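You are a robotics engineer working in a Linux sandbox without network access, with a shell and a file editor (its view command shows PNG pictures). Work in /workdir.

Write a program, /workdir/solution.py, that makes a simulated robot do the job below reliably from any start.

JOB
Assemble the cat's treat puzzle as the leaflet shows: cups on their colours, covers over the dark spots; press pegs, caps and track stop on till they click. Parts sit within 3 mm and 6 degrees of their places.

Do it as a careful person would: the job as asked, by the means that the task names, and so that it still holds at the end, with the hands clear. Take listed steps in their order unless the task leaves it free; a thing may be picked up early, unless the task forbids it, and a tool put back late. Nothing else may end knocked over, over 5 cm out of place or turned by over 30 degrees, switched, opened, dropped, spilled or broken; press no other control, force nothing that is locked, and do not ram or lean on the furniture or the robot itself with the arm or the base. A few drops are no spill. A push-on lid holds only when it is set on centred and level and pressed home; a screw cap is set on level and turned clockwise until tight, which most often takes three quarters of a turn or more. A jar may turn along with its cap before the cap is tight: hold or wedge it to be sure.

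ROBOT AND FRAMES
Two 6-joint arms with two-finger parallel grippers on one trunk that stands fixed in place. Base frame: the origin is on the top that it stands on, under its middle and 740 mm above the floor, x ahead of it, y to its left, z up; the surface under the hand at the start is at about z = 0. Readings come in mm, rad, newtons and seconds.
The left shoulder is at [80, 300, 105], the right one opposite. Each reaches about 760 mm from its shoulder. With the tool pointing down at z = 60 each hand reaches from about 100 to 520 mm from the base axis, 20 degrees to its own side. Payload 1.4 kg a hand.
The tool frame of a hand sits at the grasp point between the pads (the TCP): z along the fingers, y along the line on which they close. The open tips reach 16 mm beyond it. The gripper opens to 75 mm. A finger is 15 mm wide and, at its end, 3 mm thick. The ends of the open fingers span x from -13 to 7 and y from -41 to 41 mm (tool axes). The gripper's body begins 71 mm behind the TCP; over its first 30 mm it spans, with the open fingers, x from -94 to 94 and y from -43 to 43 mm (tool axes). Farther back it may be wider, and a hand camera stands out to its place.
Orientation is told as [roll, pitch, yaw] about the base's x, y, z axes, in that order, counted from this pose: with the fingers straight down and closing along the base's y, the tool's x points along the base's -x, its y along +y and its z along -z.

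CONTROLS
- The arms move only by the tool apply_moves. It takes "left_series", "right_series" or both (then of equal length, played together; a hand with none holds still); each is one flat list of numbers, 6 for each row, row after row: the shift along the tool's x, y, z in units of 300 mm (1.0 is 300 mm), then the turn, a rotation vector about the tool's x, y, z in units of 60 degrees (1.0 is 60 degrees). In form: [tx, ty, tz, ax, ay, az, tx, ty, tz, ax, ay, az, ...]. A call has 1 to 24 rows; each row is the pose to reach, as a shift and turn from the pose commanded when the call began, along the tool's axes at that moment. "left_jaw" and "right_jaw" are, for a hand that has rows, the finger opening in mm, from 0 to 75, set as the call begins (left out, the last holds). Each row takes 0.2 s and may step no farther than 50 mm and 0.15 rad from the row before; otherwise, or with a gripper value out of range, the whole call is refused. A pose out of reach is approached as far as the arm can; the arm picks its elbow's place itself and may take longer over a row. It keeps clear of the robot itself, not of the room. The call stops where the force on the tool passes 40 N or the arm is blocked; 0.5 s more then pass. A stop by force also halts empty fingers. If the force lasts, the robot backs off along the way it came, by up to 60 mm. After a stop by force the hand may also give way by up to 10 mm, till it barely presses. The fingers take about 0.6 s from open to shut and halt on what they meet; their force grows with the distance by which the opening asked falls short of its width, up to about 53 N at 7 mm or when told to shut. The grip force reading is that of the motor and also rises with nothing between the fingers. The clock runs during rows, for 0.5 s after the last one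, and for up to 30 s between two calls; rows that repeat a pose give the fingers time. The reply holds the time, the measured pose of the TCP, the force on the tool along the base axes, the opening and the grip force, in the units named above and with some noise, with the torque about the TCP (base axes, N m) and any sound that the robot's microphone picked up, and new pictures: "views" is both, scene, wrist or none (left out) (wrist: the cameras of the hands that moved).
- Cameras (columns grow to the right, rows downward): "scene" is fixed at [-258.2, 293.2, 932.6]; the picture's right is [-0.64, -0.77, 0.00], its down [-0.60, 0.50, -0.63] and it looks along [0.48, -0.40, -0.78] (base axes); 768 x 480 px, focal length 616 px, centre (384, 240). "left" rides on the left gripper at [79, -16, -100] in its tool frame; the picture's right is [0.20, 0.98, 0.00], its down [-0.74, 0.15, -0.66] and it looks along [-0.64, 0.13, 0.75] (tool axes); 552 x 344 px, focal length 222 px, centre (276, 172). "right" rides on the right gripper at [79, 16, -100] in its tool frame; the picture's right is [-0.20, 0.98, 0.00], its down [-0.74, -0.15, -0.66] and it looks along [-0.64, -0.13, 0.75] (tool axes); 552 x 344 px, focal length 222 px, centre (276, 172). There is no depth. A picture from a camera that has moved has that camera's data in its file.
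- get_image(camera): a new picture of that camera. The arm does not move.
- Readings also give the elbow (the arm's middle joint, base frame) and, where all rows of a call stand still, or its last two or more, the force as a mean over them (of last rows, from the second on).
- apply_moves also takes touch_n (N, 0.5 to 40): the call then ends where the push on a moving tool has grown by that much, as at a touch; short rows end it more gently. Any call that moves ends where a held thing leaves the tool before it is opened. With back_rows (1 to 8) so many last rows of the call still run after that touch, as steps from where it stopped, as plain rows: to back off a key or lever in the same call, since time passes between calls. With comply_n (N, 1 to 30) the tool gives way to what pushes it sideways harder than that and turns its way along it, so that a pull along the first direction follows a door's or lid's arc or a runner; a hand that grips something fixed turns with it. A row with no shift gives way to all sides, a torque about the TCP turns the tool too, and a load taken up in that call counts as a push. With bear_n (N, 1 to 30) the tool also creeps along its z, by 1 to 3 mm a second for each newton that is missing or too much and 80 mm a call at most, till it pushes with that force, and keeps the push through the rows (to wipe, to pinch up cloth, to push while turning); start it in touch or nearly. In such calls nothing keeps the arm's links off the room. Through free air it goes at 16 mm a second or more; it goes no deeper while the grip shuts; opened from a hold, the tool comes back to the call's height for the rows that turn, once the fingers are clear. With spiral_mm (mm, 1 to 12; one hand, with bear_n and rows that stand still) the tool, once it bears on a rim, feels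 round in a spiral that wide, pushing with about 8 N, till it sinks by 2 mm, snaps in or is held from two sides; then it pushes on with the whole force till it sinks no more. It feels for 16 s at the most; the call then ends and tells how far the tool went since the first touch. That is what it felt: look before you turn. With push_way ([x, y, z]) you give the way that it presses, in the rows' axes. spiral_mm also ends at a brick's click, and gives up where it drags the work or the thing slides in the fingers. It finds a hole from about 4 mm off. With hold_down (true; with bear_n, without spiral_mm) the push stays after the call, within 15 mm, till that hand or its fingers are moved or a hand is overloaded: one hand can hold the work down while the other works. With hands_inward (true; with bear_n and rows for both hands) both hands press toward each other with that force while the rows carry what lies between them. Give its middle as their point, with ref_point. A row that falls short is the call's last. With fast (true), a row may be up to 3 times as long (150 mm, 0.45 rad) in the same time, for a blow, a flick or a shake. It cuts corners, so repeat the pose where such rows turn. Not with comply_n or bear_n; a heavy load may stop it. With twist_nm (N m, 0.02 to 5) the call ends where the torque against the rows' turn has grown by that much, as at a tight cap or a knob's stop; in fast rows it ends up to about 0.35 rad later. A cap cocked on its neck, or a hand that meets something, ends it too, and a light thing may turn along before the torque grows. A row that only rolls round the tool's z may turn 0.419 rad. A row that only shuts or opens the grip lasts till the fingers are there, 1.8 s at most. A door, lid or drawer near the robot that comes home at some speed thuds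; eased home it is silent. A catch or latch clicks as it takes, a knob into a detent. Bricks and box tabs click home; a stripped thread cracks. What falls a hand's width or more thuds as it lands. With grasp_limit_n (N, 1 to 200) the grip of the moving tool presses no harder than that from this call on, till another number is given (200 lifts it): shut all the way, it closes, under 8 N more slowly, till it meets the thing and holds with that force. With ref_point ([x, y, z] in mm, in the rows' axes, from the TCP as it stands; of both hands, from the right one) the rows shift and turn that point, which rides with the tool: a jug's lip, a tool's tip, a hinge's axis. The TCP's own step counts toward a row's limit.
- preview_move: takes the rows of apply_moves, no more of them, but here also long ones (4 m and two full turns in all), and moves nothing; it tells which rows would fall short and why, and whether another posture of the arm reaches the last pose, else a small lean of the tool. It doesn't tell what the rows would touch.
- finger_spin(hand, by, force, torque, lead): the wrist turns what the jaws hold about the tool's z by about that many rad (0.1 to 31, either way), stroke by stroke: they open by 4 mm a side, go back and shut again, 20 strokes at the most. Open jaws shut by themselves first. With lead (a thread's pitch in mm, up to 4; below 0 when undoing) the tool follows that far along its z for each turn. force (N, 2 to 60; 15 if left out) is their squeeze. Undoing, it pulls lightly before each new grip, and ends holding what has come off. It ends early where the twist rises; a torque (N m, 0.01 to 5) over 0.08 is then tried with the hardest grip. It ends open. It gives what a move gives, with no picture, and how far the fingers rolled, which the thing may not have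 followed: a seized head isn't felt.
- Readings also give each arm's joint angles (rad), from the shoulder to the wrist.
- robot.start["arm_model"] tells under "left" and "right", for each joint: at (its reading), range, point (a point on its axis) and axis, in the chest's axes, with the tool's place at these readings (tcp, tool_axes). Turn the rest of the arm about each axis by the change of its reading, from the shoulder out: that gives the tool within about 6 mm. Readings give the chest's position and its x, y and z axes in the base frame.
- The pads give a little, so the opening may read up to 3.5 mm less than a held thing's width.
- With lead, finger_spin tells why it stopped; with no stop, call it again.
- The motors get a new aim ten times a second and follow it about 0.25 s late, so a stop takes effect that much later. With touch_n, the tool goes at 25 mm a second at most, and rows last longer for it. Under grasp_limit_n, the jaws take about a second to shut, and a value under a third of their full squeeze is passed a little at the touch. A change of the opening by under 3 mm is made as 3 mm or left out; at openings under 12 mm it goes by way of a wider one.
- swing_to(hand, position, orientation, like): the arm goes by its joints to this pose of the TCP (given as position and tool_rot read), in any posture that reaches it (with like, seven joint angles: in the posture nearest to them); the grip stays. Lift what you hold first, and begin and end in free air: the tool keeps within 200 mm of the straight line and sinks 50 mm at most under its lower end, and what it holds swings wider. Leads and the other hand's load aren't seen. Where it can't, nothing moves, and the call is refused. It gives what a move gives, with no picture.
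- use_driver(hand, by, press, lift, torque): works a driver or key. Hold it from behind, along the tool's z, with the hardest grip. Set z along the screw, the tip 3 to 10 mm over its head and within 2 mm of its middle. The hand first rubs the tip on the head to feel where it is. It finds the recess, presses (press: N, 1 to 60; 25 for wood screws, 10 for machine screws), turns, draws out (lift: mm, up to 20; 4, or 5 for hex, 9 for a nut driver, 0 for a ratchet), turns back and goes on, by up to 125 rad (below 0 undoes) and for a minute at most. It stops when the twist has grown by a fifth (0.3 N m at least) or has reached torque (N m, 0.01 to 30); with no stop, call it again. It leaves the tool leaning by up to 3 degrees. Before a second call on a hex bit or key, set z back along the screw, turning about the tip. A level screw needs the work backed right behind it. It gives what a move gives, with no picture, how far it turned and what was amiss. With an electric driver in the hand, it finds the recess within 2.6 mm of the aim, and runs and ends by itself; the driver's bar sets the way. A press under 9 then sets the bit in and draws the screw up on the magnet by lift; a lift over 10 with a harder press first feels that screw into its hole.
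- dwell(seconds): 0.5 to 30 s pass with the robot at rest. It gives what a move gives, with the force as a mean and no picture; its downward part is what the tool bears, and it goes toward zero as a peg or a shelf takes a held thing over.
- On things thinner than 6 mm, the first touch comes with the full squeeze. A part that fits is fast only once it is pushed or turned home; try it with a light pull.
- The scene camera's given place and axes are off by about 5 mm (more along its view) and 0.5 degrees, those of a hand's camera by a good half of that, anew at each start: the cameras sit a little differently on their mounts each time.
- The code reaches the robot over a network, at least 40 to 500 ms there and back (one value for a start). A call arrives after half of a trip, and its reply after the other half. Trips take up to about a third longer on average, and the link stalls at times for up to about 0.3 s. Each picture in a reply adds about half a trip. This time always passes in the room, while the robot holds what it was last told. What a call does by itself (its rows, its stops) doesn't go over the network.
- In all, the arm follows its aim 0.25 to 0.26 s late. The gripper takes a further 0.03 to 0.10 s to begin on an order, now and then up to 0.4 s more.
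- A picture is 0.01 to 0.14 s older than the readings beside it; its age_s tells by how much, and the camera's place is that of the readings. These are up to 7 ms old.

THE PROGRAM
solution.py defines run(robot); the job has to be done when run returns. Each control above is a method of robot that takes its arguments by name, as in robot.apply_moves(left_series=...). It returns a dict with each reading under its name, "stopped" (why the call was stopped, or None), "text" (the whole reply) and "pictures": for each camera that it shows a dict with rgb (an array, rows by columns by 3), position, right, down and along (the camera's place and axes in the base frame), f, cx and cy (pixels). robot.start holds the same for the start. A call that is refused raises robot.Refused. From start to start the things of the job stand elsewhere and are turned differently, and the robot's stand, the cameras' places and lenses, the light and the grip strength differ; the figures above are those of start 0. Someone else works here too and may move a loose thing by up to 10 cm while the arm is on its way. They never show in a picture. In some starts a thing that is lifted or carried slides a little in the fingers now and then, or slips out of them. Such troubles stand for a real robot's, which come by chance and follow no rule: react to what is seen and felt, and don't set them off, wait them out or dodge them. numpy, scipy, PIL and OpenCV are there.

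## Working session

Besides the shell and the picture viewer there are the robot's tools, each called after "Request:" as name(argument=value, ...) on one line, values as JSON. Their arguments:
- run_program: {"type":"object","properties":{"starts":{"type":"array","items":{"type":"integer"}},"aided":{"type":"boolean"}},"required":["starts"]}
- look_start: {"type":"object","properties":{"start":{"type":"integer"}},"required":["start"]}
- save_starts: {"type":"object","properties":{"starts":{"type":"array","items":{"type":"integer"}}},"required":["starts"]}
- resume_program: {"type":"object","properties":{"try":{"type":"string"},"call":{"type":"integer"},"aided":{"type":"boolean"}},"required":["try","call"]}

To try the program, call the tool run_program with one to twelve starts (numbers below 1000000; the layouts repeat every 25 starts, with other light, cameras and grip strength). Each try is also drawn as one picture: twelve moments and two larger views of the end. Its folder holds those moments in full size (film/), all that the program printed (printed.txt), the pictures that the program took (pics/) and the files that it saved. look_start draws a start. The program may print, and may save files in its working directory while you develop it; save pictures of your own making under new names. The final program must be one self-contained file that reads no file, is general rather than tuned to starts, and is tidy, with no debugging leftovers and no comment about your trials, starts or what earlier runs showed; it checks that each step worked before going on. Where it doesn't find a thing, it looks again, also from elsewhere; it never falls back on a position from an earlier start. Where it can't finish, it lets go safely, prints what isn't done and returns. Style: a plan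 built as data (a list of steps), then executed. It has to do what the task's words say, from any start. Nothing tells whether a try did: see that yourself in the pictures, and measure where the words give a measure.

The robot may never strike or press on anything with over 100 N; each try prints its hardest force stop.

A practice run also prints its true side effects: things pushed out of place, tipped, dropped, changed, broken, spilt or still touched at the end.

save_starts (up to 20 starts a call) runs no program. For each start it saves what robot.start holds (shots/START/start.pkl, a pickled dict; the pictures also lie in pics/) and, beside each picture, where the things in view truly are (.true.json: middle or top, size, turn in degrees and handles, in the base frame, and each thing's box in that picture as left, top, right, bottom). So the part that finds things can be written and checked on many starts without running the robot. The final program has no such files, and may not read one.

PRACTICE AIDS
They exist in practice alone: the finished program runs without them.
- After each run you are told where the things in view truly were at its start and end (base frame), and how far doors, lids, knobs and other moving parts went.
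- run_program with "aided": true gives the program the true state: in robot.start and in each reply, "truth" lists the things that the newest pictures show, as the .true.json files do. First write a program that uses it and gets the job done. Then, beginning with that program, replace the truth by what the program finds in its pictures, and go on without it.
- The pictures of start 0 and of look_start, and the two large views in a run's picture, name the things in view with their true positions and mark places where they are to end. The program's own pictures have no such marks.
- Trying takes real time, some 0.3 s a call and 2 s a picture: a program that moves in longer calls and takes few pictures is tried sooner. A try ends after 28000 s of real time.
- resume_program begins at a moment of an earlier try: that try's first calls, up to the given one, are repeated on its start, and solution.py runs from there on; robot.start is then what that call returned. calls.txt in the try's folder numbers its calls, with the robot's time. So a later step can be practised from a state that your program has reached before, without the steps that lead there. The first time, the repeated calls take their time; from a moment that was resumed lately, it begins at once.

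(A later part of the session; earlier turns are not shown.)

```bash
cd /workdir/src; tail -n 28 see.py; cat models.py; head -n 48 arm.py
```

```text
            t, wider = t @ twist(step[:6]), wider + step[6]
        agree = int(((np.abs(miss) < 1.1) & (quality > 0.15)).sum())
    fit_outline.wider = wider  #D
    return Fit(t, np.linalg.inv(info)[:6, :6], agree, seen)


def slide_onto_edges(picture, shapes, t, reach, hidden=None, turns=(0.0,)):
    """Shift and turn the shapes across the picture, by up to `reach` pixels, to where their outline fits best."""
    points, normals, owners = outline(picture, shapes, t, picture.hidden if hidden is None else hidden, 3.5)
    if len(points) < 6:
        return t
    seen_at = carry(t, points)
    pixels = picture.project(seen_at)
    _, slope, fits = edge_scores(picture, shapes, pixels, normals, owners, reach)
    quality = cv2.GaussianBlur((np.sqrt(ramp(slope, 0.015, 0.25)) * fits).astype(np.float32), (11, 1), 1 + reach / 10)
    line = np.linspace(-reach, reach, 2 * min(int(reach), 14) + 1)
    shifts = np.stack(np.meshgrid(line, line), -1).reshape(-1, 2)
    shifts = shifts[np.hypot(*shifts.T) <= reach]
    middle = seen_at.mean(0)
    options = []
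    for turn in turns:
        turned = pose(middle) @ twist(np.r_[0, 0, 0, turn * unit(middle)]) @ pose(-middle)
        flow = picture.project(carry(turned, seen_at)) - pixels
        index = np.clip(np.round(2 * (shifts @ normals.T + (flow * normals).sum(1) + reach)).astype(int), 0, 4 * reach)
        total = quality[np.arange(len(points)), index].sum(1)
        options.append((total.max(), shifts[total.argmax()], turned))
    _, shift, turned = max(options, key=lambda o: o[0])
    return shifted(turned @ t, np.r_[shift * middle[2] / picture.f, 0])
from see import *

# ---------------------------------------------------------------- the puzzle and the gripper, in mm
BOARD_TOP = 30.0
WELLS = {"red": (-146, 64), "yellow": (-86, 64), "green": (-26, 64), "blue": (34, 64)}
POSTS = [(-150, 0), (-50, 0)]
TRACK = -64.0
TRACK_MOUTH = 18.1  # where a slider's middle is when it meets the rails
STOP_HOLE = (10.5, TRACK)
PINS = [(122, 32)] + [(122 + 42 * np.cos(a), 32 + 42 * np.sin(a)) for a in deg(30 + 60 * np.arange(6))]
RAILS = [block((-166.2, -3.9), (TRACK + side * inner, TRACK + side * 28.2), heights)
         for side in (-1, 1) for inner, heights in ((13, (7.3, 10.3)), (22, (0, 7.3)))]
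PROFILES = {"cup": [(22, 0), (22, 44)], "stop": [(10, 0), (10, 42)], "peg": [(9, 0), (8.95, 11), (8.45, 22), (7.3, 33.5), (6.45, 36), (5.3, 37)]}


def oval(centre, half):
    return lathe([(1, 0)], sides=20) * (*half, 1) + (*centre, 0)


def board_shapes():
    """The bare board. Its frame has z = 0 on the top face and x along the track toward the open end."""
    marks = [(lathe([(27.9, 0)], place, 48), colour) for colour, place in WELLS.items()]
    marks += [(lathe([(11.8, 0)], (u + 44, v)), "brown") for u, v in POSTS]
    marks += [(lathe([(10.9, 0)], (u, TRACK)), "brown") for u in (-143, -83, -23)]
    marks += [(lathe([(11.1, 0)], STOP_HOLE), "brown"), (oval((145.2, -74.7), (9.2, 8.4)), "brown")]
    marks += [(oval(toe, (3.8, 5.0)), "brown") for toe in [(150.3, -56.9), (139.9, -56.9), (158.3, -65), (132, -65)]]
    white = [lathe(profile, post, 16) for post in POSTS for profile in ([(6.4, 0), (6.4, 7.7)], [(3.9, 7.7), (3.9, 15.5), (2.9, 16.5)])]
    white += [lathe([(3.9, 0), (3.9, 6.8), (2.9, 7.8)], pin, 16) for pin in PINS]
    white += RAILS + [block((-178, -166.2), (TRACK - 28.2, TRACK + 28.2), (0, 9.4))]
    return ([Shape(points, colour, "wood", solid=False) for points, colour in marks] + [Shape(points, "white", "wood") for points in white]
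            + [Shape(block((-180, 180), (-100, 100), (-BOARD_TOP, 0)), "wood", solid=False, weight=0.4)])


def part_shapes(kind, colour):
    """The convex pieces of a part; its origin is the middle of its underside (of a cover: under its hole)."""
    if kind == "cap":
        return [Shape(lathe([(11, 13.5), (8.4, 18)]), colour), Shape(lathe([(11, 0), (11, 13.5)]), None, solid=False, weight=0.5)]
    if kind == "slider":
        flange = np.r_[block((-22, 22), (-17, 17), (0, 5.5)), block((-19, 19), (-20, 20), (0, 5.5))]
        bodies = [flange, block((-22, 22), (-11.5, 11.5), (5.5, 12)), lathe([(9, 12), (9, 31), (8, 32)])]
    elif kind == "cover":
        bodies = [lathe([(15, 0), (15, 8)]), block((0, 44), (-9, 9), (0, 7.4)), lathe([(17, 0), (17, 7.2)], (44, 0)),
                  lathe([(6.8, 7.2), (6.8, 25), (5.8, 26)], (44, 0))]
    else:
        bodies = [lathe(PROFILES[kind])]
    return [Shape(points, colour) for points in bodies]


FINGER = np.array([  # z, x on the camera's side, x on the far side, outer y, inner y on the camera's side, inner y on the far side
    (17.9, 3.6, -2.8, 2.3, 0, 0), (14.9, 5.2, -5.6, 2.8, 0, 0), (3.9, 5.6, -14.7, 4.8, 0, -0.2), (-8.1, 4.7, -25.8, 7.2, -0.8, 0.4),
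    (-28.1, 4.9, -46.2, 14.8, 1.1, 2.2), (-53.1, 4.3, -79.9, 26.4, 4, 1.9), (-61.1, 3.9, -92, 26, 5, 2.3)])


def gripper_shapes(opening):
    """Both fingers and the gripper's body, in the tool's frame."""
    shapes = [Shape(block((8, -94), (-55, 55), (-62, -110)), "black", weight=0)]
    for side in (-1, 1):
        rings = np.array([[(near, outer, z), (near, near_in, z), (far, 0.8 * outer, z), (far, far_in, z)]
                          for z, near, far, outer, near_in, far_in in FINGER])
        rings = (rings + (0, opening / 2, 0)) * (1, side, 1)
        shapes += [Shape(rings[a:b].reshape(-1, 3), "black") for a, b in ((0, 3), (2, 4), (3, 5), (4, 7))]
    return shapes
from models import *

# ---------------------------------------------------------------- where the hands really are, and moving them
HANDS = ("left", "right")
PLAY = np.array([3.3, 0.6, 0.3, 0.5, 0.6, 1.5]) / 1000  # half the backlash of each joint
STICTION = np.array([4.5, 9.0, 8.5, 6.0, 7.0, 7.5]) / 1000  # how far each joint trails its command
STIFFNESS = np.array([80.0, 80.0, 80.0, 40.0, 10.0, 10.0]) * 1000  # N mm per rad


def read_pose(reply, hand):
    return pose(reply[hand + "_position"], Rotation.from_euler("xyz", reply[hand + "_tool_rot"]).as_matrix() @ DOWN)


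def gravity(hand, q):
    """The moment of the arm's weight about each joint, in rough units."""
    shoulder, elbow, knuckle, t = arm_frames(hand, np.asarray(q)[..., None, :] + np.r_[np.zeros((1, 6)), np.eye(6) * 1e-4])
    heights = (0.75 * shoulder + 1.25 * elbow + knuckle)[..., 2] + t[..., 2, :] @ (0.4 * np.r_[-TCP_FROM_WRIST, 1] + (-32, 0, -80, 0.8))
    return (heights[..., :1] - heights[..., 1:]) * 100


def jacobian(hand, q, point):
    """How a point that rides with the tool shifts, and the tool turns, for each joint (base axes)."""
    t = forward(hand, q + np.r_[np.zeros((1, 6)), np.eye(6) * 1e-5])
    places = t[:, :3] @ np.r_[point, 1]
    return np.c_[places[1:] - places[0], Rotation.from_matrix(t[1:, :3, :3] @ t[0, :3, :3].T).as_rotvec()].T * 1e5


class Gauge:
    """A Kalman filter for what the readings leave out, learnt from pictures of the board and of the fingers.

    For each hand: joint offsets, sag, backlash, a remainder that fades as the arm moves, the camera's mount and the arm's footing.
    Last come the board's x, y and yaw."""

    LOCAL = 0.0014

    def __init__(self, start):
        self.mounts = {hand: inv(read_pose(start, hand)) @ Picture(start["pictures"][hand]).place for hand in HANDS}
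        means = [np.r_[0, 2, -11, 0, 0, 0, 0, 0.55, 2.5, 7.5, -2.5, 0, PLAY * 1000, np.zeros(15), 4.5 * side, -12, 0] / 1000 for side in (1, -1)]
        spread = np.r_[0.015, 0.008, 0.014, [0.04] * 3, 1e-6, 0.0003, 0.0005, 0.003, 0.003, 1e-6, 0.0004 + PLAY / 5, [self.LOCAL] * 6,
                       [3.0] * 3, [0.006] * 3, 20, 20, 10, 0.005, 0.004, 1e-6]
        self.x, self.cov = np.r_[means[0], means[1], 0, 0, 0], np.diag(np.r_[spread, spread, 10, 10, 0.04] ** 2)
        for hand, base in ARM_BASE.items():
            places = block((200, 300, 400), base[1] * np.array([0, 0.5, 1, 1.5]), (40,))
            q = joints_for(hand, pose(places, DOWN))

            def middle(x):
                tools = [self.tool(hand, read + self.error(hand, gravity(hand, read), 0, x), x) for read in q]
                return pose(np.mean(tools, 0)[..., :3, 3])
```

```bash
cd /workdir/src; cat find.py world.py spot.py
```

```text
from arm import *

# ---------------------------------------------------------------- finding the board and the leaflet
BOARD = board_shapes()


def plan_view(picture, camera, xs, ys, height):
    """What the picture shows of a level plane, on a grid: colours, and whether each point is in sight."""
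    seen_at = carry(inv(camera), np.stack(np.meshgrid(xs, ys, [height], indexing="ij"), -1)[:, :, 0].reshape(-1, 3))
    pixels = picture.project(seen_at).reshape(len(xs), len(ys), 2)
    return picture.sample(pixels), picture.inside(pixels) & (seen_at[:, 2] > 8).reshape(pixels.shape[:2]) & (picture.at(picture.hidden, pixels) == 0)


def match_board(picture, camera, yaws):
    """Score, x, y and yaw of the best match of the board's colours, seen from above."""
    cell = 4.0
    xs, ys = np.arange(-150, 800, cell), np.arange(-750, 750, cell)
    rgb, seen = plan_view(picture, camera, xs, ys, BOARD_TOP)
    hsv = hsv_of(rgb)
    maps = {colour: (likeness(hsv, colour) * seen).astype(np.float32) for colour in (*WELLS, "wood", "white")}
    grid = np.stack(np.meshgrid(*[np.arange(-56, 57) * cell] * 2, indexing="ij"), -1)
    best = (-1.0, 0.0, 0.0, 0.0)
    for yaw in yaws:
        u, v = np.moveaxis(grid @ rot(2, yaw)[:2, :2], -1, 0)
        outside = np.maximum(np.abs(u) - 180, np.abs(v) - 100)
        rails = (np.abs(np.abs(v - TRACK) - 21) < 8) & (np.abs(u + 88) < 88)
        stamps = {colour: np.abs(np.hypot(u - at[0], v - at[1]) - 22) < 7 for colour, at in WELLS.items()}
        wood = (outside < 0) & ~rails & ~sum(np.hypot(u - at[0], v - at[1]) < 28 for at in WELLS.values()).astype(bool)
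        rim = (outside > 6) & (outside < 22)
        stamps = {colour: stamp / stamp.sum() for colour, stamp in stamps.items()}
        stamps["white"], stamps["wood"] = rails / rails.sum() - 0.7 * wood / wood.sum(), 3 * wood / wood.sum() - 1.5 * rim / rim.sum()
        score = sum(cv2.matchTemplate(maps[colour], stamp.astype(np.float32), cv2.TM_CCORR) for colour, stamp in stamps.items()) / 8
        i, j = np.unravel_index(score.argmax(), score.shape)
        best = max(best, (float(score[i, j]), xs[i + 56], ys[j + 56], yaw))
    return best


LEAFLET = np.array([[int(c) for c in row] for row in """
    0111122212122222121111122223 0121012222122222231111121222 1000012200012421111232111242 0000000100111111232122343222
    0154200001354312455434555542 1667763113454434444444445554 0025763124444413445432346554 1000110111234411123431113454
    2110014300112321111332111242 1232101111001111111111011122 2455532125410001110123244111 2445443344443200343224465211
    2344443102343113334444344311 1113444100011002334344333101 2243244100420000024555433000 1022000004876310016888777640
    1046610156667775115778777740 1344431135676777515777777740 1134442000136775114666777750 1111221101011341114444666620
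    """.split()], float)  # how dark the print is, in squares of 15 mm


def match_leaflet(views, board_y):
    """The pose of the middle of the leaflet's lower edge, from (picture, camera) pairs, and how well the print matches there."""
    up, across = np.meshgrid(292.5 - 15 * np.arange(20), 202.5 - 15 * np.arange(28), indexing="ij")
    sheet = np.stack([up * np.cos(deg(62)), across, up * np.sin(deg(62))], -1).reshape(-1, 3)
    best = np.array([540.0, board_y, 0.0])
    for steps, counts, blur in (((14, 14, 0.09), (6, 16, 4), 9), ((5, 5, 0.03), (4, 4, 4), 5), ((2, 2, 0.01), (3, 3, 3), 5)):
        tries = best + block(*[np.arange(-n, n + 1) * step for step, n in zip(steps, counts)])
        points = carry(pose(tries * (1, 1, 0), rot(2, tries[:, 2])), sheet).astype(np.float32)
        score, weight = np.zeros(len(tries)), 0.0
        for picture, camera in views:
            sigma = blur * picture.f / np.linalg.norm(camera[:3, 3] - (best[0] + 70, best[1], 130))
            dark = cv2.GaussianBlur(1 - picture.rgb[..., 2], (0, 0), sigma)
            pixels = picture.project(carry(inv(camera), points))
            seen = picture.inside(pixels) & (picture.at(picture.hidden, pixels) == 0)
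            count = seen.sum(1, keepdims=True) + 1e-6
            a, b = [(v - (v * seen).sum(1, keepdims=True) / count) * seen for v in (picture.at(dark, pixels), LEAFLET.ravel())]
            score += (a * b).sum(1) / np.sqrt((a * a).sum(1) * (b * b).sum(1) + 1e-6) * count[:, 0]
            weight += count[:, 0]
        best = tries[(score / np.sqrt(weight + 200)).argmax()]
    return pose(best * (1, 1, 0), rot(2, best[2])), (score / (weight + 100)).max()
from find import *

# ---------------------------------------------------------------- what is known of the table
PARKED = np.array([0.0, -0.35, 1.25, 1.2, 0.0, 0.0])
KINDS = {  # where the fingers hold it, its width there, its length, the squeeze (N), and how many turns look alike
    "slider": ((0, 0, 20), 18, 32, 200, 2), "stop": ((0, 0, 30), 20, 42, 200, 24), "cover": ((44, 0, 15.5), 13.6, 26, 200, 1),
    "cap": ((0, 0, 8), 22, 18, 200, 24), "peg": ((0, 0, 29), 17, 37, 200, 24), "cup": ((0, 0, 33), 44, 44, 30, 24)}


class Part:
    """A part: its pose `t` in the base frame, or in the board's frame once it is mounted."""

    def __init__(self, kind, colour, t=None):
        self.kind, self.colour, self.t = kind, colour, t
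        self.shapes = part_shapes(kind, colour)
        self.points = np.concatenate([s.points for s in self.shapes])
        grip, self.width, self.length, self.squeeze, self.symmetry = KINDS[kind]
        self.grip, self.round = np.array(grip, float), self.symmetry == 24
        self.mounted = self.lost = False
        self.goal, self.failures = None, 0

    def middle(self):
        return carry(self.t, self.points.mean(0))

    def resting(self, place, yaw, tilt, level=0.0):
        """Its pose on a level surface with the grip point over `place`, tipped by `tilt` toward `yaw`."""
        axes = rot(2, yaw) @ rot(1, tilt)
        height = level - ((self.points - self.grip) @ rot(1, tilt)[2]).min()
        place = np.asarray(place, float)[..., :2]
        return pose(np.concatenate([place, np.full(place.shape[:-1] + (1,), height)], -1) - axes @ self.grip, axes)

    def rests(self, fallen, level):
        """The poses in which it may lie on a level surface."""
        lying = {"peg": 94, "stop": 90}.get(self.kind)
        tilts = (0, lying or 90, 180) if fallen else (0, lying) if lying else (0,)
        turns = {tilt: 24 if tilt % 180 else 24 // self.symmetry for tilt in tilts}
        return [self.resting((0, 0), k * np.pi / 12, deg(tilt), level) for tilt, count in turns.items() for k in range(count)]


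def in_own_axes(t, shift, turn, pivot=None):
    """A covariance in the pose's own axes, from standard deviations along the outer axes and about them (through a pivot)."""
    axes = np.kron(np.eye(2), t[:3, :3])
    if pivot is not None:
        axes[3:, :3] = np.cross(np.eye(3), t[:3, 3] - pivot) @ t[:3, :3]
    return axes.T @ np.diag(np.r_[np.broadcast_to(shift, 3), np.broadcast_to(turn, 3)] ** 2) @ axes


class World:
    def __init__(self, robot):
        self.robot = robot
        self.gauge = Gauge(robot.start)
        self.arms = {hand: Arm(robot, hand, self.gauge) for hand in HANDS}
        self.parts = []
        self.leaflet = []
        self.blocked = []

    def loose(self, colour=None):
        return [part for part in self.parts if not part.mounted and colour in (None, part.colour)]

    def leaflet_bodies(self):
        """The leaning leaflet as steps, with a margin."""
        return [carry(t, block((z * 0.53 - 22, 200), (-222, 222), (z + 10,))) for z in range(0, 270, 10) for t in self.leaflet]

    def level_at(self, place):
        """The height of the surface at a place: the board's top or the table."""
        return BOARD_TOP * (np.abs(carry(inv(self.gauge.board()), place)[:2]) < (180, 100)).all()

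    def in_place(self, part, t, picture):
        """The part's shapes at the pose t on the board: cut off at the board's top, and masked by what may hide or mimic them."""
        eye = (inv(self.gauge.board()) @ picture.stance.camera())[:3, 3]
        far = np.linalg.norm(carry(t, part.points.mean(0)) - eye)
        bodies = [(carry(p.t, s.points), p.colour) for p in self.parts if p.mounted and p is not part for s in p.shapes]
        masks = [b for b, colour in bodies if colour == part.colour or np.linalg.norm(b.mean(0) - eye) < far - 10] + RAILS * (part.kind == "slider")
        own = [Shape(np.maximum(s.points, (-99, -99, -t[2, 3])), s.colour, solid=s.solid, weight=s.weight) for s in part.shapes]
        return own + [Shape(carry(inv(t), points), None, weight=0) for points in masks]

    def gripper_mask(self, picture, hand, opening):
        tool = inv(self.gauge.mount(hand))
        return cv2.dilate(picture.cover([carry(tool, s.points) for s in gripper_shapes(opening)]), np.ones((5, 5), np.uint8))

    def picture(self, arm, held=()):
        """The hand's newest picture, with the gripper and what it holds masked out."""
        if arm.hand not in arm.reply["pictures"]:
            arm.stay(look=True)
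        picture = Picture(arm.reply["pictures"][arm.hand])
        picture.stance = arm.stance()
        tool = inv(self.gauge.mount(arm.hand))
        picture.gripper = self.gripper_mask(picture, arm.hand, arm.opening)
        picture.hidden = cv2.dilate(picture.gripper | picture.cover([carry(tool, points) for points in held]), np.ones((7, 7), np.uint8))
        return picture

    def sight_fingers(self, arm, picture):
        """Learn where the camera sits from where it sees the fingers."""
        def model(x):
            return inv(self.gauge.mount(arm.hand, x))

        guess, slope = self.gauge.expect(model)
        spread = slope @ self.gauge.cov @ slope.T
        fit = fit_outline(picture, gripper_shapes(arm.opening), guess, spread, (10, 6, 4, 2.5, 2), hidden=0 * picture.hidden, noise=2.5)
        if fit.share > 0.55:
            self.gauge.learn(model, guess, spread, fit)
        return fit

    def fit_board(self, picture, reach=0):
        """Fit the board's outline in a hand's picture; with a reach (pixels), it may lie that far off."""
        def model(x):
            return inv(picture.stance.camera(x)) @ self.gauge.board(x)

        shapes = BOARD + [Shape(carry(p.t, s.points), p.colour, weight=0) for p in self.parts if p.mounted for s in p.shapes]
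        guess, slope = self.gauge.expect(model)
        spread = slope @ self.gauge.cov @ slope.T
        if reach == np.inf:
            camera = picture.stance.camera()
            _, x, y, yaw = match_board(picture, camera, self.gauge.x[-1] + deg(np.arange(-12, 13, 3)))
            fit = fit_outline(picture, shapes, guess, spread, (12, 9, 6, 4, 2.5, 2), inv(camera) @ pose((x, y, BOARD_TOP), rot(2, yaw)))
        elif reach:
            start = slide_onto_edges(picture, shapes, guess, reach, turns=deg([-4, -2, 0, 2, 4]))
            fit = fit_outline(picture, shapes, guess, spread, (9, 6, 4, 2.5, 2), start)
        else:
            fit = fit_outline(picture, shapes, guess, spread)
        fit.lesson, fit.trusted = (model, guess, spread), fit.agree >= 60 and fit.share > 0.45
        return fit

    def sight_board(self, picture, reach=0):
        fit = self.fit_board(picture, reach)
        if fit.trusted:
            self.gauge.learn(*fit.lesson, fit)
        return fit

    def sight_part(self, picture, shapes, t, shift, turn, reach=0):
        """Fit a part's shapes near the pose t (base frame), given how far off that may be."""
        def model(x):
            return inv(picture.stance.camera(x)) @ t

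        guess, slope = self.gauge.expect(model)
        spread = slope @ self.gauge.cov @ slope.T + in_own_axes(t, shift, turn)
        start = slide_onto_edges(picture, shapes, guess, reach, picture.gripper) if reach else guess
        fit = fit_outline(picture, shapes, guess, spread, (5, 3, 2, 2), start, picture.gripper)
        fit.pose = picture.stance.camera() @ fit.t
        return fit
from world import *

# ---------------------------------------------------------------- spotting loose parts
KIND_OF = {"teal": "slider", "black": "stop", "purple": "cover", "white": "cap", "orange": "peg", **dict.fromkeys(WELLS, "cup")}


def rod(a, b, radius):
    """A box round the line from a to b: its pose and half sizes."""
    along = unit(np.subtract(b, a) + 1e-6)
    across = unit(np.cross(along, (0.3, 0.9, 0.1)))
    return pose(np.add(a, b) / 2, np.c_[across, np.cross(along, across), along]), (radius, radius, np.linalg.norm(np.subtract(b, a)) / 2 + radius / 2)


def scenery(world, hand, q):
    """Boxes round the robot and the leaflet."""
    boxes = [rod((28, 0, 0), (-112, 0, 400), 32), rod((0, 0, 0), (0, 0, 60), 52)]
    boxes += [(t @ pose(rotation=rot(1, deg(28))) @ pose((0, 0, 150)), (7, 215, 154)) for t in world.leaflet]
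    for name, base in ARM_BASE.items():
        shoulder, elbow, knuckle, tool = world.gauge.frames(name, q if name == hand else PARKED)
        boxes += [(pose((*base, 0)), (43, 106, 12)), rod((*base, 20), (*base, 110), 52), rod(shoulder, elbow, 45), rod(elbow, knuckle, 50)]
        if name != hand:
            boxes.append(rod(knuckle, tool[:3, 3], 95))
    return boxes


def behind(picture, camera, boxes):
    """Which pixels look at one of the boxes."""
    rays = picture.rays(np.stack(np.meshgrid(np.arange(0.5, picture.width, 2), np.arange(0.5, picture.height, 2)), -1)).astype(np.float32)
    hit = np.zeros(rays.shape[:2], bool)
    for t, half in boxes:
        local = inv(t) @ camera
        ways = rays @ local[:3, :3].T.astype(np.float32) + 1e-9
        ends = [(side * np.array(half) - local[:3, 3]).astype(np.float32) / ways for side in (-1, 1)]
        hit |= np.maximum(np.minimum(*ends).max(-1), 0) < np.maximum(*ends).min(-1)
    return cv2.resize(hit.astype(np.uint8), (picture.width, picture.height), interpolation=cv2.INTER_NEAREST)


def on_plane(picture, camera, pixel, height):
    way = camera[:3, :3] @ picture.rays(pixel)
    return camera[:3, 3] + way * (height - camera[2, 3]) / min(way[2], -1e-3)


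def colour_mask(picture, colour, hidden):
    """The pixels that may belong to a part of this colour; white and black are judged against their surroundings."""
    if colour not in ("white", "black"):
        return (likeness(picture.hsv, colour) > 0.4) & (hidden == 0)
    value = picture.hsv[..., 2]
    grey = cv2.inpaint(cv2.resize((value * 255).astype(np.uint8), None, fx=0.25, fy=0.25), hidden[::4, ::4], 2, cv2.INPAINT_TELEA)
    ratio = value * 255 / (cv2.resize(cv2.medianBlur(grey, 25), value.shape[::-1]) + 1.0)
    if colour == "white":
        mask = (ratio > 1.1) & (picture.hsv[..., 1] < 0.33)
    else:
        mask = (ratio < 0.55) & (picture.hsv[..., 1] * value < 0.1)
    return cv2.morphologyEx((mask & (hidden == 0)).astype(np.uint8), cv2.MORPH_OPEN, np.ones((3, 3), np.uint8)) > 0


def overlap(picture, part, seen_at, blob, hidden, corner):
    """How well the part's shadow image covers a blob in a window, and how far the blob's middle lies from its middle."""
    drawn = np.zeros(blob.shape, np.uint8)
    for shape in part.shapes:
        if shape.solid:
            pixels = picture.hull(carry(seen_at, shape.points))[1] - corner
            cv2.fillConvexPoly(drawn, np.round(pixels * 8).astype(np.int32), 1, shift=3)
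    whole = drawn.sum()
    drawn = (drawn > 0) & (hidden == 0)
    if drawn.sum() < max(0.45 * whole, 8):
        return 0.0, np.zeros(2)
    return (drawn & blob).sum() / (drawn | blob).sum(), (np.argwhere(blob).mean(0) - np.argwhere(drawn).mean(0))[::-1]


def spot(world, picture, colours, fallen=False):
    """The loose parts of these colours that a picture shows; with `fallen`, in any way of lying and on the board too."""
    camera, board = picture.stance.camera(), world.gauge.board()
    boxes = scenery(world, picture.stance.hand, picture.stance.joints())
    if fallen:
        alike = [s.points for s in BOARD if s.colour in colours or (s.colour == "brown" and "black" in colours)]
        alike += [carry(p.t, s.points) for p in world.parts if p.mounted for s in p.shapes]
        hidden = cv2.dilate(picture.cover([carry(inv(camera) @ board, points) for points in alike]), np.ones((3, 3), np.uint8))
    else:
        hidden = behind(picture, camera, [(board @ pose((0, 0, -14)), (184, 104, 18)), (board @ pose((-88, TRACK, 5)), (94, 32, 8))])
    hidden = np.pad(((hidden | picture.hidden | behind(picture, camera, boxes)) > 0).astype(np.uint8), 60, constant_values=1)
    found = []
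    for colour in colours:
        mask = colour_mask(picture, colour, hidden[60:-60, 60:-60])
        count, labels, stats, middles = cv2.connectedComponentsWithStats(cv2.morphologyEx(mask.astype(np.uint8), cv2.MORPH_CLOSE, np.ones((3, 3), np.uint8)))
        labels = np.pad(labels, 60)
        for n in range(1, count):
            part = Part(KIND_OF[colour], colour)
            level = world.level_at(on_plane(picture, camera, middles[n], BOARD_TOP + 12)) if fallen else 0.0
            place = on_plane(picture, camera, middles[n], level + 12)
            far = np.linalg.norm(place - camera[:3, 3])
            scale = picture.f / carry(inv(camera), place)[2]
            size = stats[n, 4] / scale ** 2 / np.ptp(part.points, axis=0)[[0, 2]].prod()
            if not (far < 520 and camera[2, 3] - level > 0.33 * far and -60 < place[0] < 725 and 0.2 < size < 4 and stats[n, 4] > 30):
                continue
            corner, pad = stats[n, :2], min(int(25 * scale), 60)
            window = np.s_[corner[1] + 60 - pad:corner[1] + 60 + stats[n, 3] + pad, corner[0] + 60 - pad:corner[0] + 60 + stats[n, 2] + pad]
            blob, tries = labels[window] == n, []
            for t in part.rests(fallen, level):
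                pixel = middles[n]
                for _ in range(2):
                    middle = carry(t, part.points).mean(0)
                    t = shifted(t, on_plane(picture, camera, pixel, middle[2]) - middle)
                    score, off = overlap(picture, part, inv(camera) @ t, blob, hidden[window], corner - pad)
                    pixel = pixel + off
                tries.append((score, t))
            tries.sort(key=lambda o: -o[0])
            fits = [world.sight_part(picture, part.shapes, t, (5, 5, 0.3), (0.003, 0.003, 0.2)) for score, t in tries[:4] if score > max(0.4, tries[0][0] - 0.1)]
            if fits:
                fit = max(fits, key=lambda f: f.agree * f.share)
                match = overlap(picture, part, fit.t, blob, hidden[window], corner - pad)[0]
                part.t, part.far, part.worth = fit.pose, far, ramp(match, 0.3 if part.kind == "cup" else 0.4, 0.8) * ramp(fit.share, 0.3, 0.8)
                found.append(part)
    return found


def wrong_way_round(picture, part, seen_at):
    """Whether the end of a round part that faces the camera belies its pose: its lower end has a dark hole, its upper end none."""
    for z, outward in ((0, -1), (part.length, 1)):
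        middle, rim = [picture.project(carry(seen_at, lathe([(r, z) for r in radii], sides=16))) for radii in ((1, 2, 2.8), (6.3, 7))]
        if -outward * unit(carry(seen_at, (0, 0, z))) @ seen_at[:3, 2] > 0.45 and picture.at(picture.gripper, rim).mean() < 0.3:
            ratio = np.median(picture.at(picture.soft, middle).sum(1)) / np.median(picture.at(picture.soft, rim).sum(1) + 1e-3)
            dbg("end", z, "ratio %.2f" % ratio)  #D
            return ratio > 0.75 if z == 0 else ratio < 0.45
    return False


def tally(sightings, colour, others):
    """Gather the sightings of one colour into parts, the surest first, leaving out those where another part lies."""
    groups = []
    for part in sorted((p for p in sightings if p.colour == colour), key=lambda p: -p.worth):
        near = [g for g in groups if np.linalg.norm(g[0].middle() - part.middle()) < 22]
        if near:
            near[0].append(part)
        elif all(np.linalg.norm(p.middle() - part.middle()) > (p.width + part.width) * 0.55 for p in others):
            groups.append([part])
    parts = []
    for group in groups:
        weights = np.array([(p.worth + 0.01) / p.far ** 2 for p in group])
        axes = np.array([p.t[:3, 2 if p.round else 0] for p in group])
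        best = group[(((axes @ axes.T > 0.95) + np.eye(len(group)) / 9) @ weights).argmax()]
        part = Part(best.kind, colour, shifted(best.t, (np.average([p.middle() for p in group], 0, weights) - best.middle()) * (1, 1, 0)))
        part.worth = sum(p.worth for p in group)
        parts.append(part)
    return sorted(parts, key=lambda p: -p.worth)
```

```bash
cd /workdir/src; cat room.py plan.py handle.py
```

```text
from spot import *

# ---------------------------------------------------------------- keeping clear of things
SPREAD = np.array([2.0, 8.0, 22.0, 42.0, 60.0])  # how far the height map is widened for each size of ball


def hand_balls(hand, opening, held=()):
    """The hand and what it holds as balls in the tool's frame: x, y, z, radius, size class."""
    balls = []
    for z, near, far, outer in [(16, 4.5, -4.5, 2.7), (10, 5.4, -9.7, 3.7), (4, 5.6, -14.7, 4.8), (-8, 4.7, -25.8, 7.2),
                                (-19, 4.8, -37, 11.4), (-31, 4.9, -50, 16), (-46, 4.5, -70, 23), (-61, 3.9, -92, 26)]:
        for x in np.linspace(near, far, 2 + int((near - far) / 17)):
            balls += [(x, side * (opening / 2 + outer), z, 0 if z > 0 else 2 - 0.14 * (z + 8), 0 if z > 0 else 1) for side in (-1, 1)]
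    balls += [(x, y, -82, 23, 2) for x in (-78, -44, -12) for y in (-36, 0, 36)]
    side = -1 if hand == "left" else 1
    balls += [(84, 19 * side, -111, 21, 2), (40, 10 * side, -112, 12, 2), (-44, 0, -128, 34, 3), (-44, 0, -166, 38, 3)]
    for points in held:
        balls += [(*points[k], 0, 1) for k in np.unique((points @ np.r_[np.eye(3), block(*[(-1, 1)] * 3), -np.eye(3)].T).argmax(0))]
    return np.array(balls)


def from_segment(points, a, b):
    along = b - a
    share = np.clip(((points - a) * along).sum(-1) / ((along * along).sum(-1) + 1e-9), 0, 1)
    return np.linalg.norm(points - a - share[..., None] * along, axis=-1)


class Room:
    """A height map of the table with all that stands on it, but for one part."""

    CELL, LOW, SIZE = 2.0, np.array([-300.0, -1100.0]), (560, 1100)

    def __init__(self, world, without=None, floor=0):
        self.gauge = world.gauge
        board = world.gauge.board()
        bodies = [carry(board, s.points) for s in BOARD] + world.leaflet_bodies()
        bodies += [lathe([(55, 0), (55, 20)]), lathe([(40, 0), (40, 100)])] + [lathe([(25, 0), (25, 44)], place[:2]) for place in world.blocked]
        for hand, (x, y) in ARM_BASE.items():
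            plate = block((x - 39, x + 43), (y - 98, y + 98), (0, 60))
            bodies += [plate, carry(self.gauge.footing(hand), plate)]
        for part in world.parts:
            if part is not without and not part.lost:
                bodies += [carry(board @ part.t if part.mounted else part.t, s.points) for s in part.shapes]
        heights = np.full(self.SIZE, 255, np.uint8)
        self.paint(heights, block((-260, 745), (min(board[1, 3] - 740, -420), max(board[1, 3] + 740, 420)), (floor,)))
        for points in sorted(bodies, key=lambda p: p[:, 2].max()):
            if points[:, 2].max() > floor:
                self.paint(heights, points)
        discs = [cv2.getStructuringElement(cv2.MORPH_ELLIPSE, (int(2 * r / self.CELL) + 1,) * 2) for r in SPREAD]
        self.maps = np.array([cv2.dilate(heights, disc) for disc in discs]).astype(np.int16)
        self.maps[self.maps == 255] = 2000

    def paint(self, heights, points):
        corners = cv2.convexHull(np.round((points[:, :2] - self.LOW)[:, ::-1] / self.CELL).astype(np.int32))
        cv2.fillConvexPoly(heights, corners, int(np.clip(np.round(points[:, 2].max()), 0, 255)))

    def height(self, points, size):
        cells = np.clip(np.round((points[..., :2] - self.LOW) / self.CELL).astype(int), 0, np.array(self.SIZE) - 1)
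        return self.maps[size, cells[..., 0], cells[..., 1]]

    def clearance(self, hand, q, balls):
        """For postures q (n, 6): the height above things straight below, the same for things nearby, and the gap to the robot."""
        shoulder, elbow, knuckle, tool = self.gauge.frames(hand, q)
        base = carry(self.gauge.footing(hand), (*ARM_BASE[hand], 105))
        wrist = tool[:, :3, 3] - tool[:, :3, :3] @ TCP_FROM_WRIST
        inward = np.cross(np.cross((0, 0, 1), unit(shoulder - base)), unit(wrist - knuckle))
        links = np.stack([wrist - 58 * inward, knuckle, 0.7 * knuckle + 0.3 * elbow, 0.35 * knuckle + 0.65 * elbow, elbow], 1)
        points = np.concatenate([carry(tool, balls[:, :3]), links], 1).astype(np.float32)
        radii, sizes = np.r_[balls[:, 3], [40] * 5], np.r_[balls[:, 4], [3] * 5].astype(int)
        bottoms = points[..., 2] - radii
        near = self.height(points, sizes + 1)
        *joints, other = self.gauge.frames(HANDS[1 - HANDS.index(hand)], PARKED)
        joints.append(other[:3, 3])
        rods = [(np.array([28.0, 0, 0]), np.array([-112.0, 0, 400]), 25)] + [(a, b, 75) for a, b in zip(joints, joints[1:])]
        gap = np.full(len(q), 60.0)
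        for a, b, radius in rods:
            close = from_segment(points[:, -7:], a, b).min(1) < radius + 260
            gap[close] = np.minimum(gap[close], (from_segment(points[close], a, b) - radii).min(1) - radius)
        close = from_segment(tool[:, :3, 3], shoulder, elbow) < 290
        own = np.minimum(from_segment(points[close, :-4], shoulder[close, None], elbow[close, None]) - 42,
                         np.linalg.norm(points[close, :-4] - base, axis=-1) - 68)
        gap[close] = np.minimum(gap[close], (own - radii[:-4]).min(1))
        return (bottoms - self.height(points, sizes)).min(1), np.where((near > 3) | (sizes > 0), bottoms - near, 99).min(1), gap

    def posture_costs(self, hand, tools, balls, rise=40):
        """The cost of working at each tool pose and coming down onto it from above; infinite where that can't be done."""
        low, high = self.gauge.joints(hand, tools), self.gauge.joints(hand, shifted(tools, (0, 0, rise)))
        margin = np.minimum(self.gauge.margin(hand, low), self.gauge.margin(hand, high))
        costs = np.full(len(tools), np.inf)
        can = np.flatnonzero((margin > 0.035) & (np.abs(high - low).max(-1, initial=0, where=margin[:, None] > 0) < 0.7))
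        if len(can):
            below, nearby, gap = self.clearance(hand, low[can], balls)
            gap = np.minimum(gap, self.clearance(hand, high[can], balls[::3])[2])
            cost = 3 * ramp(margin[can], 0.18, 0.035) + 3 * ramp(nearby, 6, -10) + 5 * ramp(gap, 22, 5)
            costs[can] = np.where((below > -0.5) & (gap > 5), cost, np.inf)
        return costs

    def route(self, hand, start, goal, balls):
        """A joint path from start to goal that keeps clear, as low and short as it can be; None if there is none."""
        def raised(q, by):
            up = joints_for(hand, shifted(forward(hand, q), (0, 0, by)))
            return np.clip(up, JOINT_LOW + 0.05, JOINT_HIGH - 0.05) if np.isfinite(up).all() else q - (0, by / 600, 0, 0, 0, 0)

        ways = [[raised(start, a), raised(goal, b)] for a, b in ((0, 0), (25, 25), (50, 10), (10, 50), (55, 55), (90, 90), (140, 140), (200, 200))]
        for lean, elbow in ((0.1, 1.4), (-0.2, 1.3), (0.5, 0.9)):
            high = [np.array([q[0], lean, elbow, 1.3, 0, q[5]]) for q in (start, goal)]
            ways += [[raised(start, by), *vias, raised(goal, by)] for by in (10, 70) for vias in (high, [np.mean(high, 0)])]
        best = (np.inf, None)
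        for way in ways:
            stops = [start, *way, goal]
            path = np.concatenate([np.linspace(a, b, 2 + int((np.abs(b - a) * (1, 1, 1, 0.6, 0.5, 0.3)).max() / 0.025))[1:] for a, b in zip(stops, stops[1:])])
            if len(path) < best[0]:
                below, nearby, gap = self.clearance(hand, path, balls)
                lowest = (self.gauge.tool(hand, path)[:, 2] @ np.c_[balls[:, :3], np.ones(len(balls))].T - balls[:, 3]).min(1)
                cost = len(path) + (8 * ramp(nearby, 16, -5) + 12 * ramp(below, 16, 0) + 4 * ramp(gap, 25, 5) + 2 * ramp(lowest, 62, 45)).sum()
                if below.min() > min(1, below[0] - 1) and gap.min() > min(4, gap[0] - 1) and cost < best[0]:
                    best = (cost, path)
        return best[1]
from room import *

# ---------------------------------------------------------------- choosing holds, and stops on the table in between
PAD = np.array([-1.0, 0.0, 11.5])  # the point between the fingertips that goes on a part's grip point
YAWS = deg(np.arange(0, 360, 15))
LEANS = (-53, -45, -30, -15, 0, 15, 30, 37, 45)
BETWEEN = (np.arange(24)[:, None] - np.arange(24)) % 24
REGRASP = 14.0
UP, SIDE, OVER = range(3)


def hold_of(part, yaw, lean):
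    """The tool's pose in the part's frame. From above, a peg is held low down, where it is hardly tapered."""
    axes = tool_axes(yaw, lean)
    return pose(part.grip - (0, 0, 14 * (part.kind == "peg" and abs(lean) < deg(40))) - axes @ PAD, axes)


def board_costs(room, hand, part, tools):
    """The cost of holding the part at each of these tool poses, given in the board's frame."""
    leans = np.arccos(np.clip(-tools[:, 2, 2], -1, 1))
    costs = room.posture_costs(hand, room.gauge.board() @ tools, hand_balls(hand, part.width + 9)) + (leans / 0.13) ** 2
    return costs + (part.kind == "cover") * (2 * tools[:, 0, 0] ** 2 + 3 * ramp(tools[:, 0, 0], 0, 1))


def rest_of(t):
    return UP if t[2, 2] > 0.7 else OVER if t[2, 2] < -0.7 else SIDE


def turned_to(t, direction):
    """A round part's pose, turned about its axis till its y axis lies nearest to that direction."""
    x, y, _ = t[:3, :3].T @ direction
    return t @ pose(rotation=rot(2, np.arctan2(-x, y)))


class Transfer:
    """The cheapest way for a part from where it lies to its poses on the board, over free spots where it is taken anew.

    A mode is a way of resting (the part's tilt) together with a lean of the tool."""

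    def __init__(self, world, part, goals):
        self.world, self.part, self.goals = world, part, goals
        self.room = Room(world, part)
        self.balls = {hand: hand_balls(hand, part.width + 13) for hand in HANDS}
        self.tilts = {UP: (0,), SIDE: (0, 90, -90), OVER: (0, 90, -90, 180)}[max(rest_of(part.t), SIDE * (part.round and part.failures > 0))]
        self.modes = [(tilt, lean) for tilt in self.tilts for lean in LEANS]
        tilts, leans = np.array(self.modes).T
        self.rests = np.abs(tilts) // 90
        misfit = np.abs(wrap(deg((leans - tilts)[:, None] - (leans - tilts))))
        links = np.where(misfit < deg(9), misfit * 25, np.inf)
        self.turnable = np.where((self.rests[:, None] != SIDE) | (np.arange(24) == 0), 0, np.inf)
        self.spots = self.free_spots()
        costs = self.costs_at(self.spots)
        last = np.full((2, len(self.modes), 24), np.inf)
        for n, hand in enumerate(HANDS):
            for m, lean in enumerate(LEANS):
                if abs(lean) <= 30:
                    last[n, m] = self.goal_costs(hand, hold_of(part, YAWS, deg(lean)))
        last = last.reshape(2, len(self.modes), part.symmetry, -1).min(2)
        self.holding = last = np.tile(last, part.symmetry)
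        for _ in range(3):
            picks = (costs[..., None] + (self.holding + self.turnable)[:, None][..., BETWEEN]).min((0, 3))
            self.lying = REGRASP + np.stack([picks[:, self.rests == rest].min(1, initial=np.inf) for rest in range(3)], 1)
            if part.round:
                self.lying[:, ::2] = self.lying[:, ::2].min(-1, keepdims=True)
            puts = (costs[..., None] + self.lying[:, self.rests][..., BETWEEN]).min((1, 3)) + self.turnable
            self.holding = np.minimum(last, (links[..., None] + puts[:, None]).min(2))

    def free_spots(self):
        """Up to 28 places on the table, roomy ones first, spread over both arms' reach."""
        grid = np.stack(np.meshgrid(np.arange(120, 560, 20.0), self.world.gauge.x[-2] + np.arange(-540, 541, 20.0)), -1).reshape(-1, 2)
        free = cv2.distanceTransform((self.room.maps[0] == 0).astype(np.uint8), cv2.DIST_L2, 5) * Room.CELL
        space = free[tuple(np.round((grid - Room.LOW) / Room.CELL).astype(int).T)]
        reach = np.min([np.linalg.norm(grid - base, axis=1) for base in ARM_BASE.values()], 0)
        worth = np.minimum(space, 110) - 0.1 * np.abs(reach - 290)
        spots = []
        for k in np.argsort(-worth):
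            apart = all(np.linalg.norm(grid[k] - s) > 65 for s in spots)
            if space[k] > np.linalg.norm((self.part.points - self.part.grip)[:, :2], axis=1).max() + 24 and apart and len(spots) < 28:
                spots.append(grid[k])
        return np.array(spots)

    def tools_at(self, places, turn=0.0, level=0.0):
        """Tool poses for each place, mode and yaw."""
        return np.stack([self.part.resting(places[:, None], turn + YAWS + np.pi * (tilt < 0), deg(tilt), level) @ hold_of(self.part, 0, deg(lean - tilt))
                         for tilt, lean in self.modes], 1)

    def costs_at(self, places, turn=0.0, level=0.0):
        tools = self.tools_at(places, turn, level)
        costs = np.array([self.room.posture_costs(hand, tools.reshape(-1, 4, 4), self.balls[hand]) for hand in HANDS])
        return costs.reshape(2, *tools.shape[:3]) + (np.array(self.modes)[:, 1:] / 30) ** 2

    def goal_costs(self, hand, holds, turn=np.eye(4)):
        return np.max([board_costs(self.room, hand, self.part, goal @ turn @ holds) for goal in self.goals], 0)

    def picks(self):
        """The ways to take the part: cost, hand, tool pose and the width between the fingers."""
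        part, rest = self.part, rest_of(self.part.t)
        turn = np.arctan2(*part.t[1::-1, 2 if rest == SIDE else 0])
        place, level = carry(part.t, part.grip)[None], carry(part.t, part.points)[:, 2].min()
        after = self.holding + self.turnable
        after = after.min(-1, keepdims=True) if part.round and rest != SIDE else after
        costs = self.costs_at(place, turn, level)[:, 0] + after + np.where(self.rests == rest, 0, np.inf)[:, None]
        tools = self.tools_at(place, turn, level)[0]
        options = [(costs[n, m, k], HANDS[n], tools[m, k], part.width) for n, m, k in np.argwhere(np.isfinite(costs))]
        if rest == SIDE and part.round:
            leans = np.tile(LEANS, 2)
            axes = tool_axes(turn + np.repeat([-1, 1], len(LEANS)) * np.pi / 2, deg(leans))
            tools = pose(carry(part.t, (0, 0, part.length / 2)) - axes @ PAD, axes)
            for hand in HANDS:
                costs = self.room.posture_costs(hand, tools, hand_balls(hand, part.length + 13)) + (leans / 30) ** 2
                options += [(cost + self.lying[:, SIDE].min() + 2 * REGRASP, hand, t, part.length) for cost, t in zip(costs, tools)]
        return [o for o in options if np.isfinite(o[0])]

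    def puts(self, hand, held):
        """Where to bring a part with the pose `held` in the tool's frame: cost, whether it is the goal, turn or pose."""
        part, hold = self.part, inv(held)
        turns = pose(rotation=rot(2, np.arange(part.symmetry) * 2 * np.pi / part.symmetry))
        options = [(cost, True, turn) for cost, turn in zip(self.goal_costs(hand, hold, turns), turns)]
        hanging = tool_axes(YAWS) @ held[:3, :3]
        tips = carry(hold, block((-8, 7), (0,), (19,)))
        lowest = (np.r_[part.points, tips] @ hanging[0, 2]).min()
        ways = [(pose(np.c_[self.spots, np.full(len(self.spots), -lowest)][:, None] - hanging @ part.grip * (1, 1, 0), hanging), 6 * REGRASP)]
        ways += [(part.resting(self.spots[:, None], YAWS + np.pi * (tilt < 0), deg(tilt + off)), self.lying[:, abs(tilt) // 90].ravel() + abs(off) / 2)
                 for tilt in self.tilts for off in ((0, -4, 4, -8, 8) if part.round else (0,))]
        for poses, later in ways:
            poses = poses.reshape(-1, 4, 4)
            tools = poses @ hold
            costs = self.room.posture_costs(hand, tools, self.balls[hand]) + later
            costs += np.linalg.norm(tools[:, :2, 3] - self.world.arms[hand].tool[:2, 3], axis=1) / 250
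            options += [(costs[k], False, poses[k]) for k in np.argsort(costs)[:6]]
        return [o for o in options if np.isfinite(o[0])]
from plan import *

# ---------------------------------------------------------------- taking, carrying and setting down
RISE = np.array([0.0, 0.0, 40.0])
UPWARD = np.array([0.0, 0.0, 1.0])
TIPS = np.array([(6.2, 16.0), (-7.3, 16.0)])  # x and z of a fingertip's corners


class Trouble(Exception):
    """Something did not go as planned; the step is begun anew from what is seen then."""


class Shifted(Trouble):
    """The part has moved in the fingers, and its new pose there is known."""


class Hands:
    """Moves of the two arms, one at a time, and the part that is in hand.

    `taken` is its pose in the tool's frame when it was gripped, `held` the same as the newest picture has it."""

    def __init__(self, world):
        self.world, self.gauge = world, world.gauge
        self.arm = self.part = self.taken = self.held = self.width = None

    def held_bodies(self):
        return [carry(self.held, s.points) for s in self.part.shapes] if self.part else []

    def look(self):
        return self.world.picture(self.arm, self.held_bodies())

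    def use(self, hand, room):
        if self.arm is not None and self.arm.hand != hand:
            self.travel(PARKED, room, look=False)
            self.world.arms[hand].synced = False
        self.arm = self.world.arms[hand]

    def travel(self, goal, room, jaw=None, look=True):
        """Go to these joint angles by a clear way."""
        arm = self.arm
        if not arm.synced:
            arm.sync()
        path = room.route(arm.hand, arm.q, goal, hand_balls(arm.hand, max(arm.opening, jaw or 0), self.held_bodies()))
        if path is None:
            raise Trouble("no clear way")
        arm.follow(path, rest=int(look), look=look, jaw=jaw)
        self.check_hold()
        if arm.halted:
            raise Trouble("the arm was stopped on its way")

    def go(self, tool, room, jaw=None):
        goal = self.gauge.joints(self.arm.hand, tool)
        if self.gauge.margin(self.arm.hand, goal) < 0.005:
            raise Trouble("out of reach")
        self.travel(goal, room, jaw)

    def slide(self, tool, speed=14, look=False, **options):
        """Go straight to a tool pose, as far as the joints allow."""
        path = self.arm.line(tool)
        path = path[:np.r_[self.gauge.margin(self.arm.hand, path) > 0, False].argmin()]
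        if len(path):
            self.arm.follow(path, speed, rest=int(look), look=look, **options)
        self.check_hold()

    def let_go(self):
        if not self.part.mounted:
            self.part.t = self.arm.tool @ self.held
        self.part = None

    def check_hold(self):
        if self.part and self.arm.opening < self.width / 2:
            self.part.lost = not self.part.mounted
            self.let_go()
            raise Trouble("the part slipped out")

    def touch_down(self, tool, point):
        """Come down past a tool pose till something stops the hand; gives the height above that pose, or None."""
        for depth in (4.5, 9, 14):
            self.arm.nudge(shifted(tool, -depth * UPWARD), point, rows=4, free=False)
            height = -self.arm.miss(tool, point)[2]
            if height > 2.3 - depth:
                return height
        return None

    def feel_table(self, tool):
        """Set the open fingertips on the table at this tool pose, to learn its true height."""
        arm = self.arm
        tips = np.array([(x, side * (arm.opening / 2 + 1), z) for x, z in TIPS for side in (-1, 1)])
        level = shifted(tool, -carry(tool, tips)[:, 2].min() * UPWARD)
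        self.slide(shifted(level, 4 * UPWARD))
        felt = self.touch_down(level, PAD)
        stance, tip = arm.stance(), pose(tips[carry(arm.tool, tips)[:, 2].argmin()])
        height = (arm.tool @ tip)[2, 3]
        dbg("table at %.1f" % height)  #D
        if felt is None or height > 5:
            raise Trouble("the table is not where it should be")
        self.gauge.learn_place(lambda x: stance.tool(x) @ tip, UPWARD[None], -0.2, 0.4)

    def grasp(self, part, t, hold, width):
        """Come down on a part at the pose t and shut the fingers. `hold` is the tool's pose on it."""
        arm, tool = self.arm, t @ hold
        self.slide(tool, 10)
        if arm.halted or arm.settle(tool, PAD, within=1.5, tries=2) > 4:
            raise Trouble("the hand did not get down to the part")
        arm.stay(3 if part.squeeze > 60 else 9, jaw=0, grasp_limit_n=part.squeeze)
        for _ in range(3):
            if arm.reply[arm.hand + "_grip_force"] < 0.7 * min(part.squeeze, 40):
                arm.stay(3)
        held, self.width = inv(arm.tool) @ t, arm.opening
        dbg("grasp", (inv(tool) @ arm.tool)[:3, 3], "opening", arm.opening, arm.reply[arm.hand + "_grip_force"])  #D
        if not width - 5 < arm.opening < width + 3:
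            arm.stay(3, jaw=width + 15, grasp_limit_n=200)
            raise Trouble("the fingers did not close on the part")
        if part.round and width == part.width:
            held = turned_to(held, (0, 1, 0))
            held = held @ pose(part.grip, rot(0, -np.arcsin(-held[1, 2]))) @ pose(-part.grip)
        held[1, 3] -= carry(held, part.grip if width == part.width else (0, 0, part.length / 2))[1]
        self.part, self.taken, self.held = part, held, held

    def pick_up(self, part, hold, width, picture):
        """Grasp and lift a part that the picture shows; for a low one, the table's height is felt first."""
        if part.middle()[2] < 14 and part.round:
            self.feel_table(part.t @ hold)
            part.t = self.world.sight_part(picture, part.shapes, part.t, (3, 3, 0.1), (0.003, 0.003, 0.05)).pose
        self.grasp(part, part.t, hold, width)
        self.slide(shifted(part.t @ hold, RISE), look=True)
        self.sight_held(self.look(), part.shapes, slack=1.0)
        self.taken = self.held

    def sight_held(self, picture, shapes, slack=0.5):
        """Refine the pose of the part in hand, and search for it if it is not there; True if it has moved in the fingers."""
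        eye = inv(self.gauge.mount(self.arm.hand))
        plain = [Shape(s.points, None, solid=s.solid, weight=s.weight) for s in shapes]

        def fit_near(held, slide, swing, start=None):
            spread = in_own_axes(held, (slide, 0.3, slide), (0.015, swing, 0.03), PAD)
            return fit_outline(picture, plain, eye @ held, spread, (3, 2, 2), start, picture.gripper)

        near = fit = fit_near(self.taken, slack, 0.045)
        if near.share < 0.7:
            swung = pose(PAD, rot(1, deg(np.arange(-60, 61, 10)))) @ pose(-PAD) @ self.taken
            others = [fit_near(held, 4, 0.1, slide_onto_edges(picture, shapes, eye @ held, 14, picture.gripper)) for held in swung]
            others = [f for f in others if f.share > max(0.65, near.share + 0.2) and f.agree > max(near.agree, 24)]
            fit = max(others, key=lambda f: f.agree * f.share, default=near)
        dbg_held(self, picture, shapes, near, fit)  #D
        before, self.held = self.held, inv(eye) @ fit.t
        if fit is not near:
            self.taken = self.held
        return fit is not near and np.linalg.norm(carry(self.held, self.part.points) - carry(before, self.part.points), axis=1).max() > 3

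    def release(self, clear=13):
        """Let go of the part where it is, and rise."""
        arm = self.arm
        self.let_go()
        arm.stay(2, jaw=self.width + clear + 2, grasp_limit_n=200)
        for _ in range(3):
            if arm.opening < arm.jaw - 2:
                arm.stay(2)
        self.slide(shifted(arm.tool, RISE), look=True)

    def set_down(self, t, room):
        """Put the part in hand on the table at the pose t."""
        part = self.part
        self.go(shifted(t @ inv(self.held), RISE * 0.7), room)
        if self.sight_held(self.look(), part.shapes):
            raise Shifted("the part has shifted in the fingers")
        tool = t @ inv(self.held)
        self.slide(shifted(tool, 3 * UPWARD), 10)
        height = self.touch_down(tool, PAD)
        dbg("down at", height)  #D
        if height is not None and height > 9:
            self.world.blocked.append(carry(t, part.grip))
            raise Trouble("the place is not free")
        self.release()
        rest = rest_of(part.t)
        tilt = rest * 90 + 4 * (rest == SIDE and part.kind == "peg")
        part.t = part.resting(carry(part.t, part.grip), np.arctan2(*part.t[1::-1, 2 if rest == SIDE else 0]) + np.pi * (rest == OVER), deg(tilt))
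```

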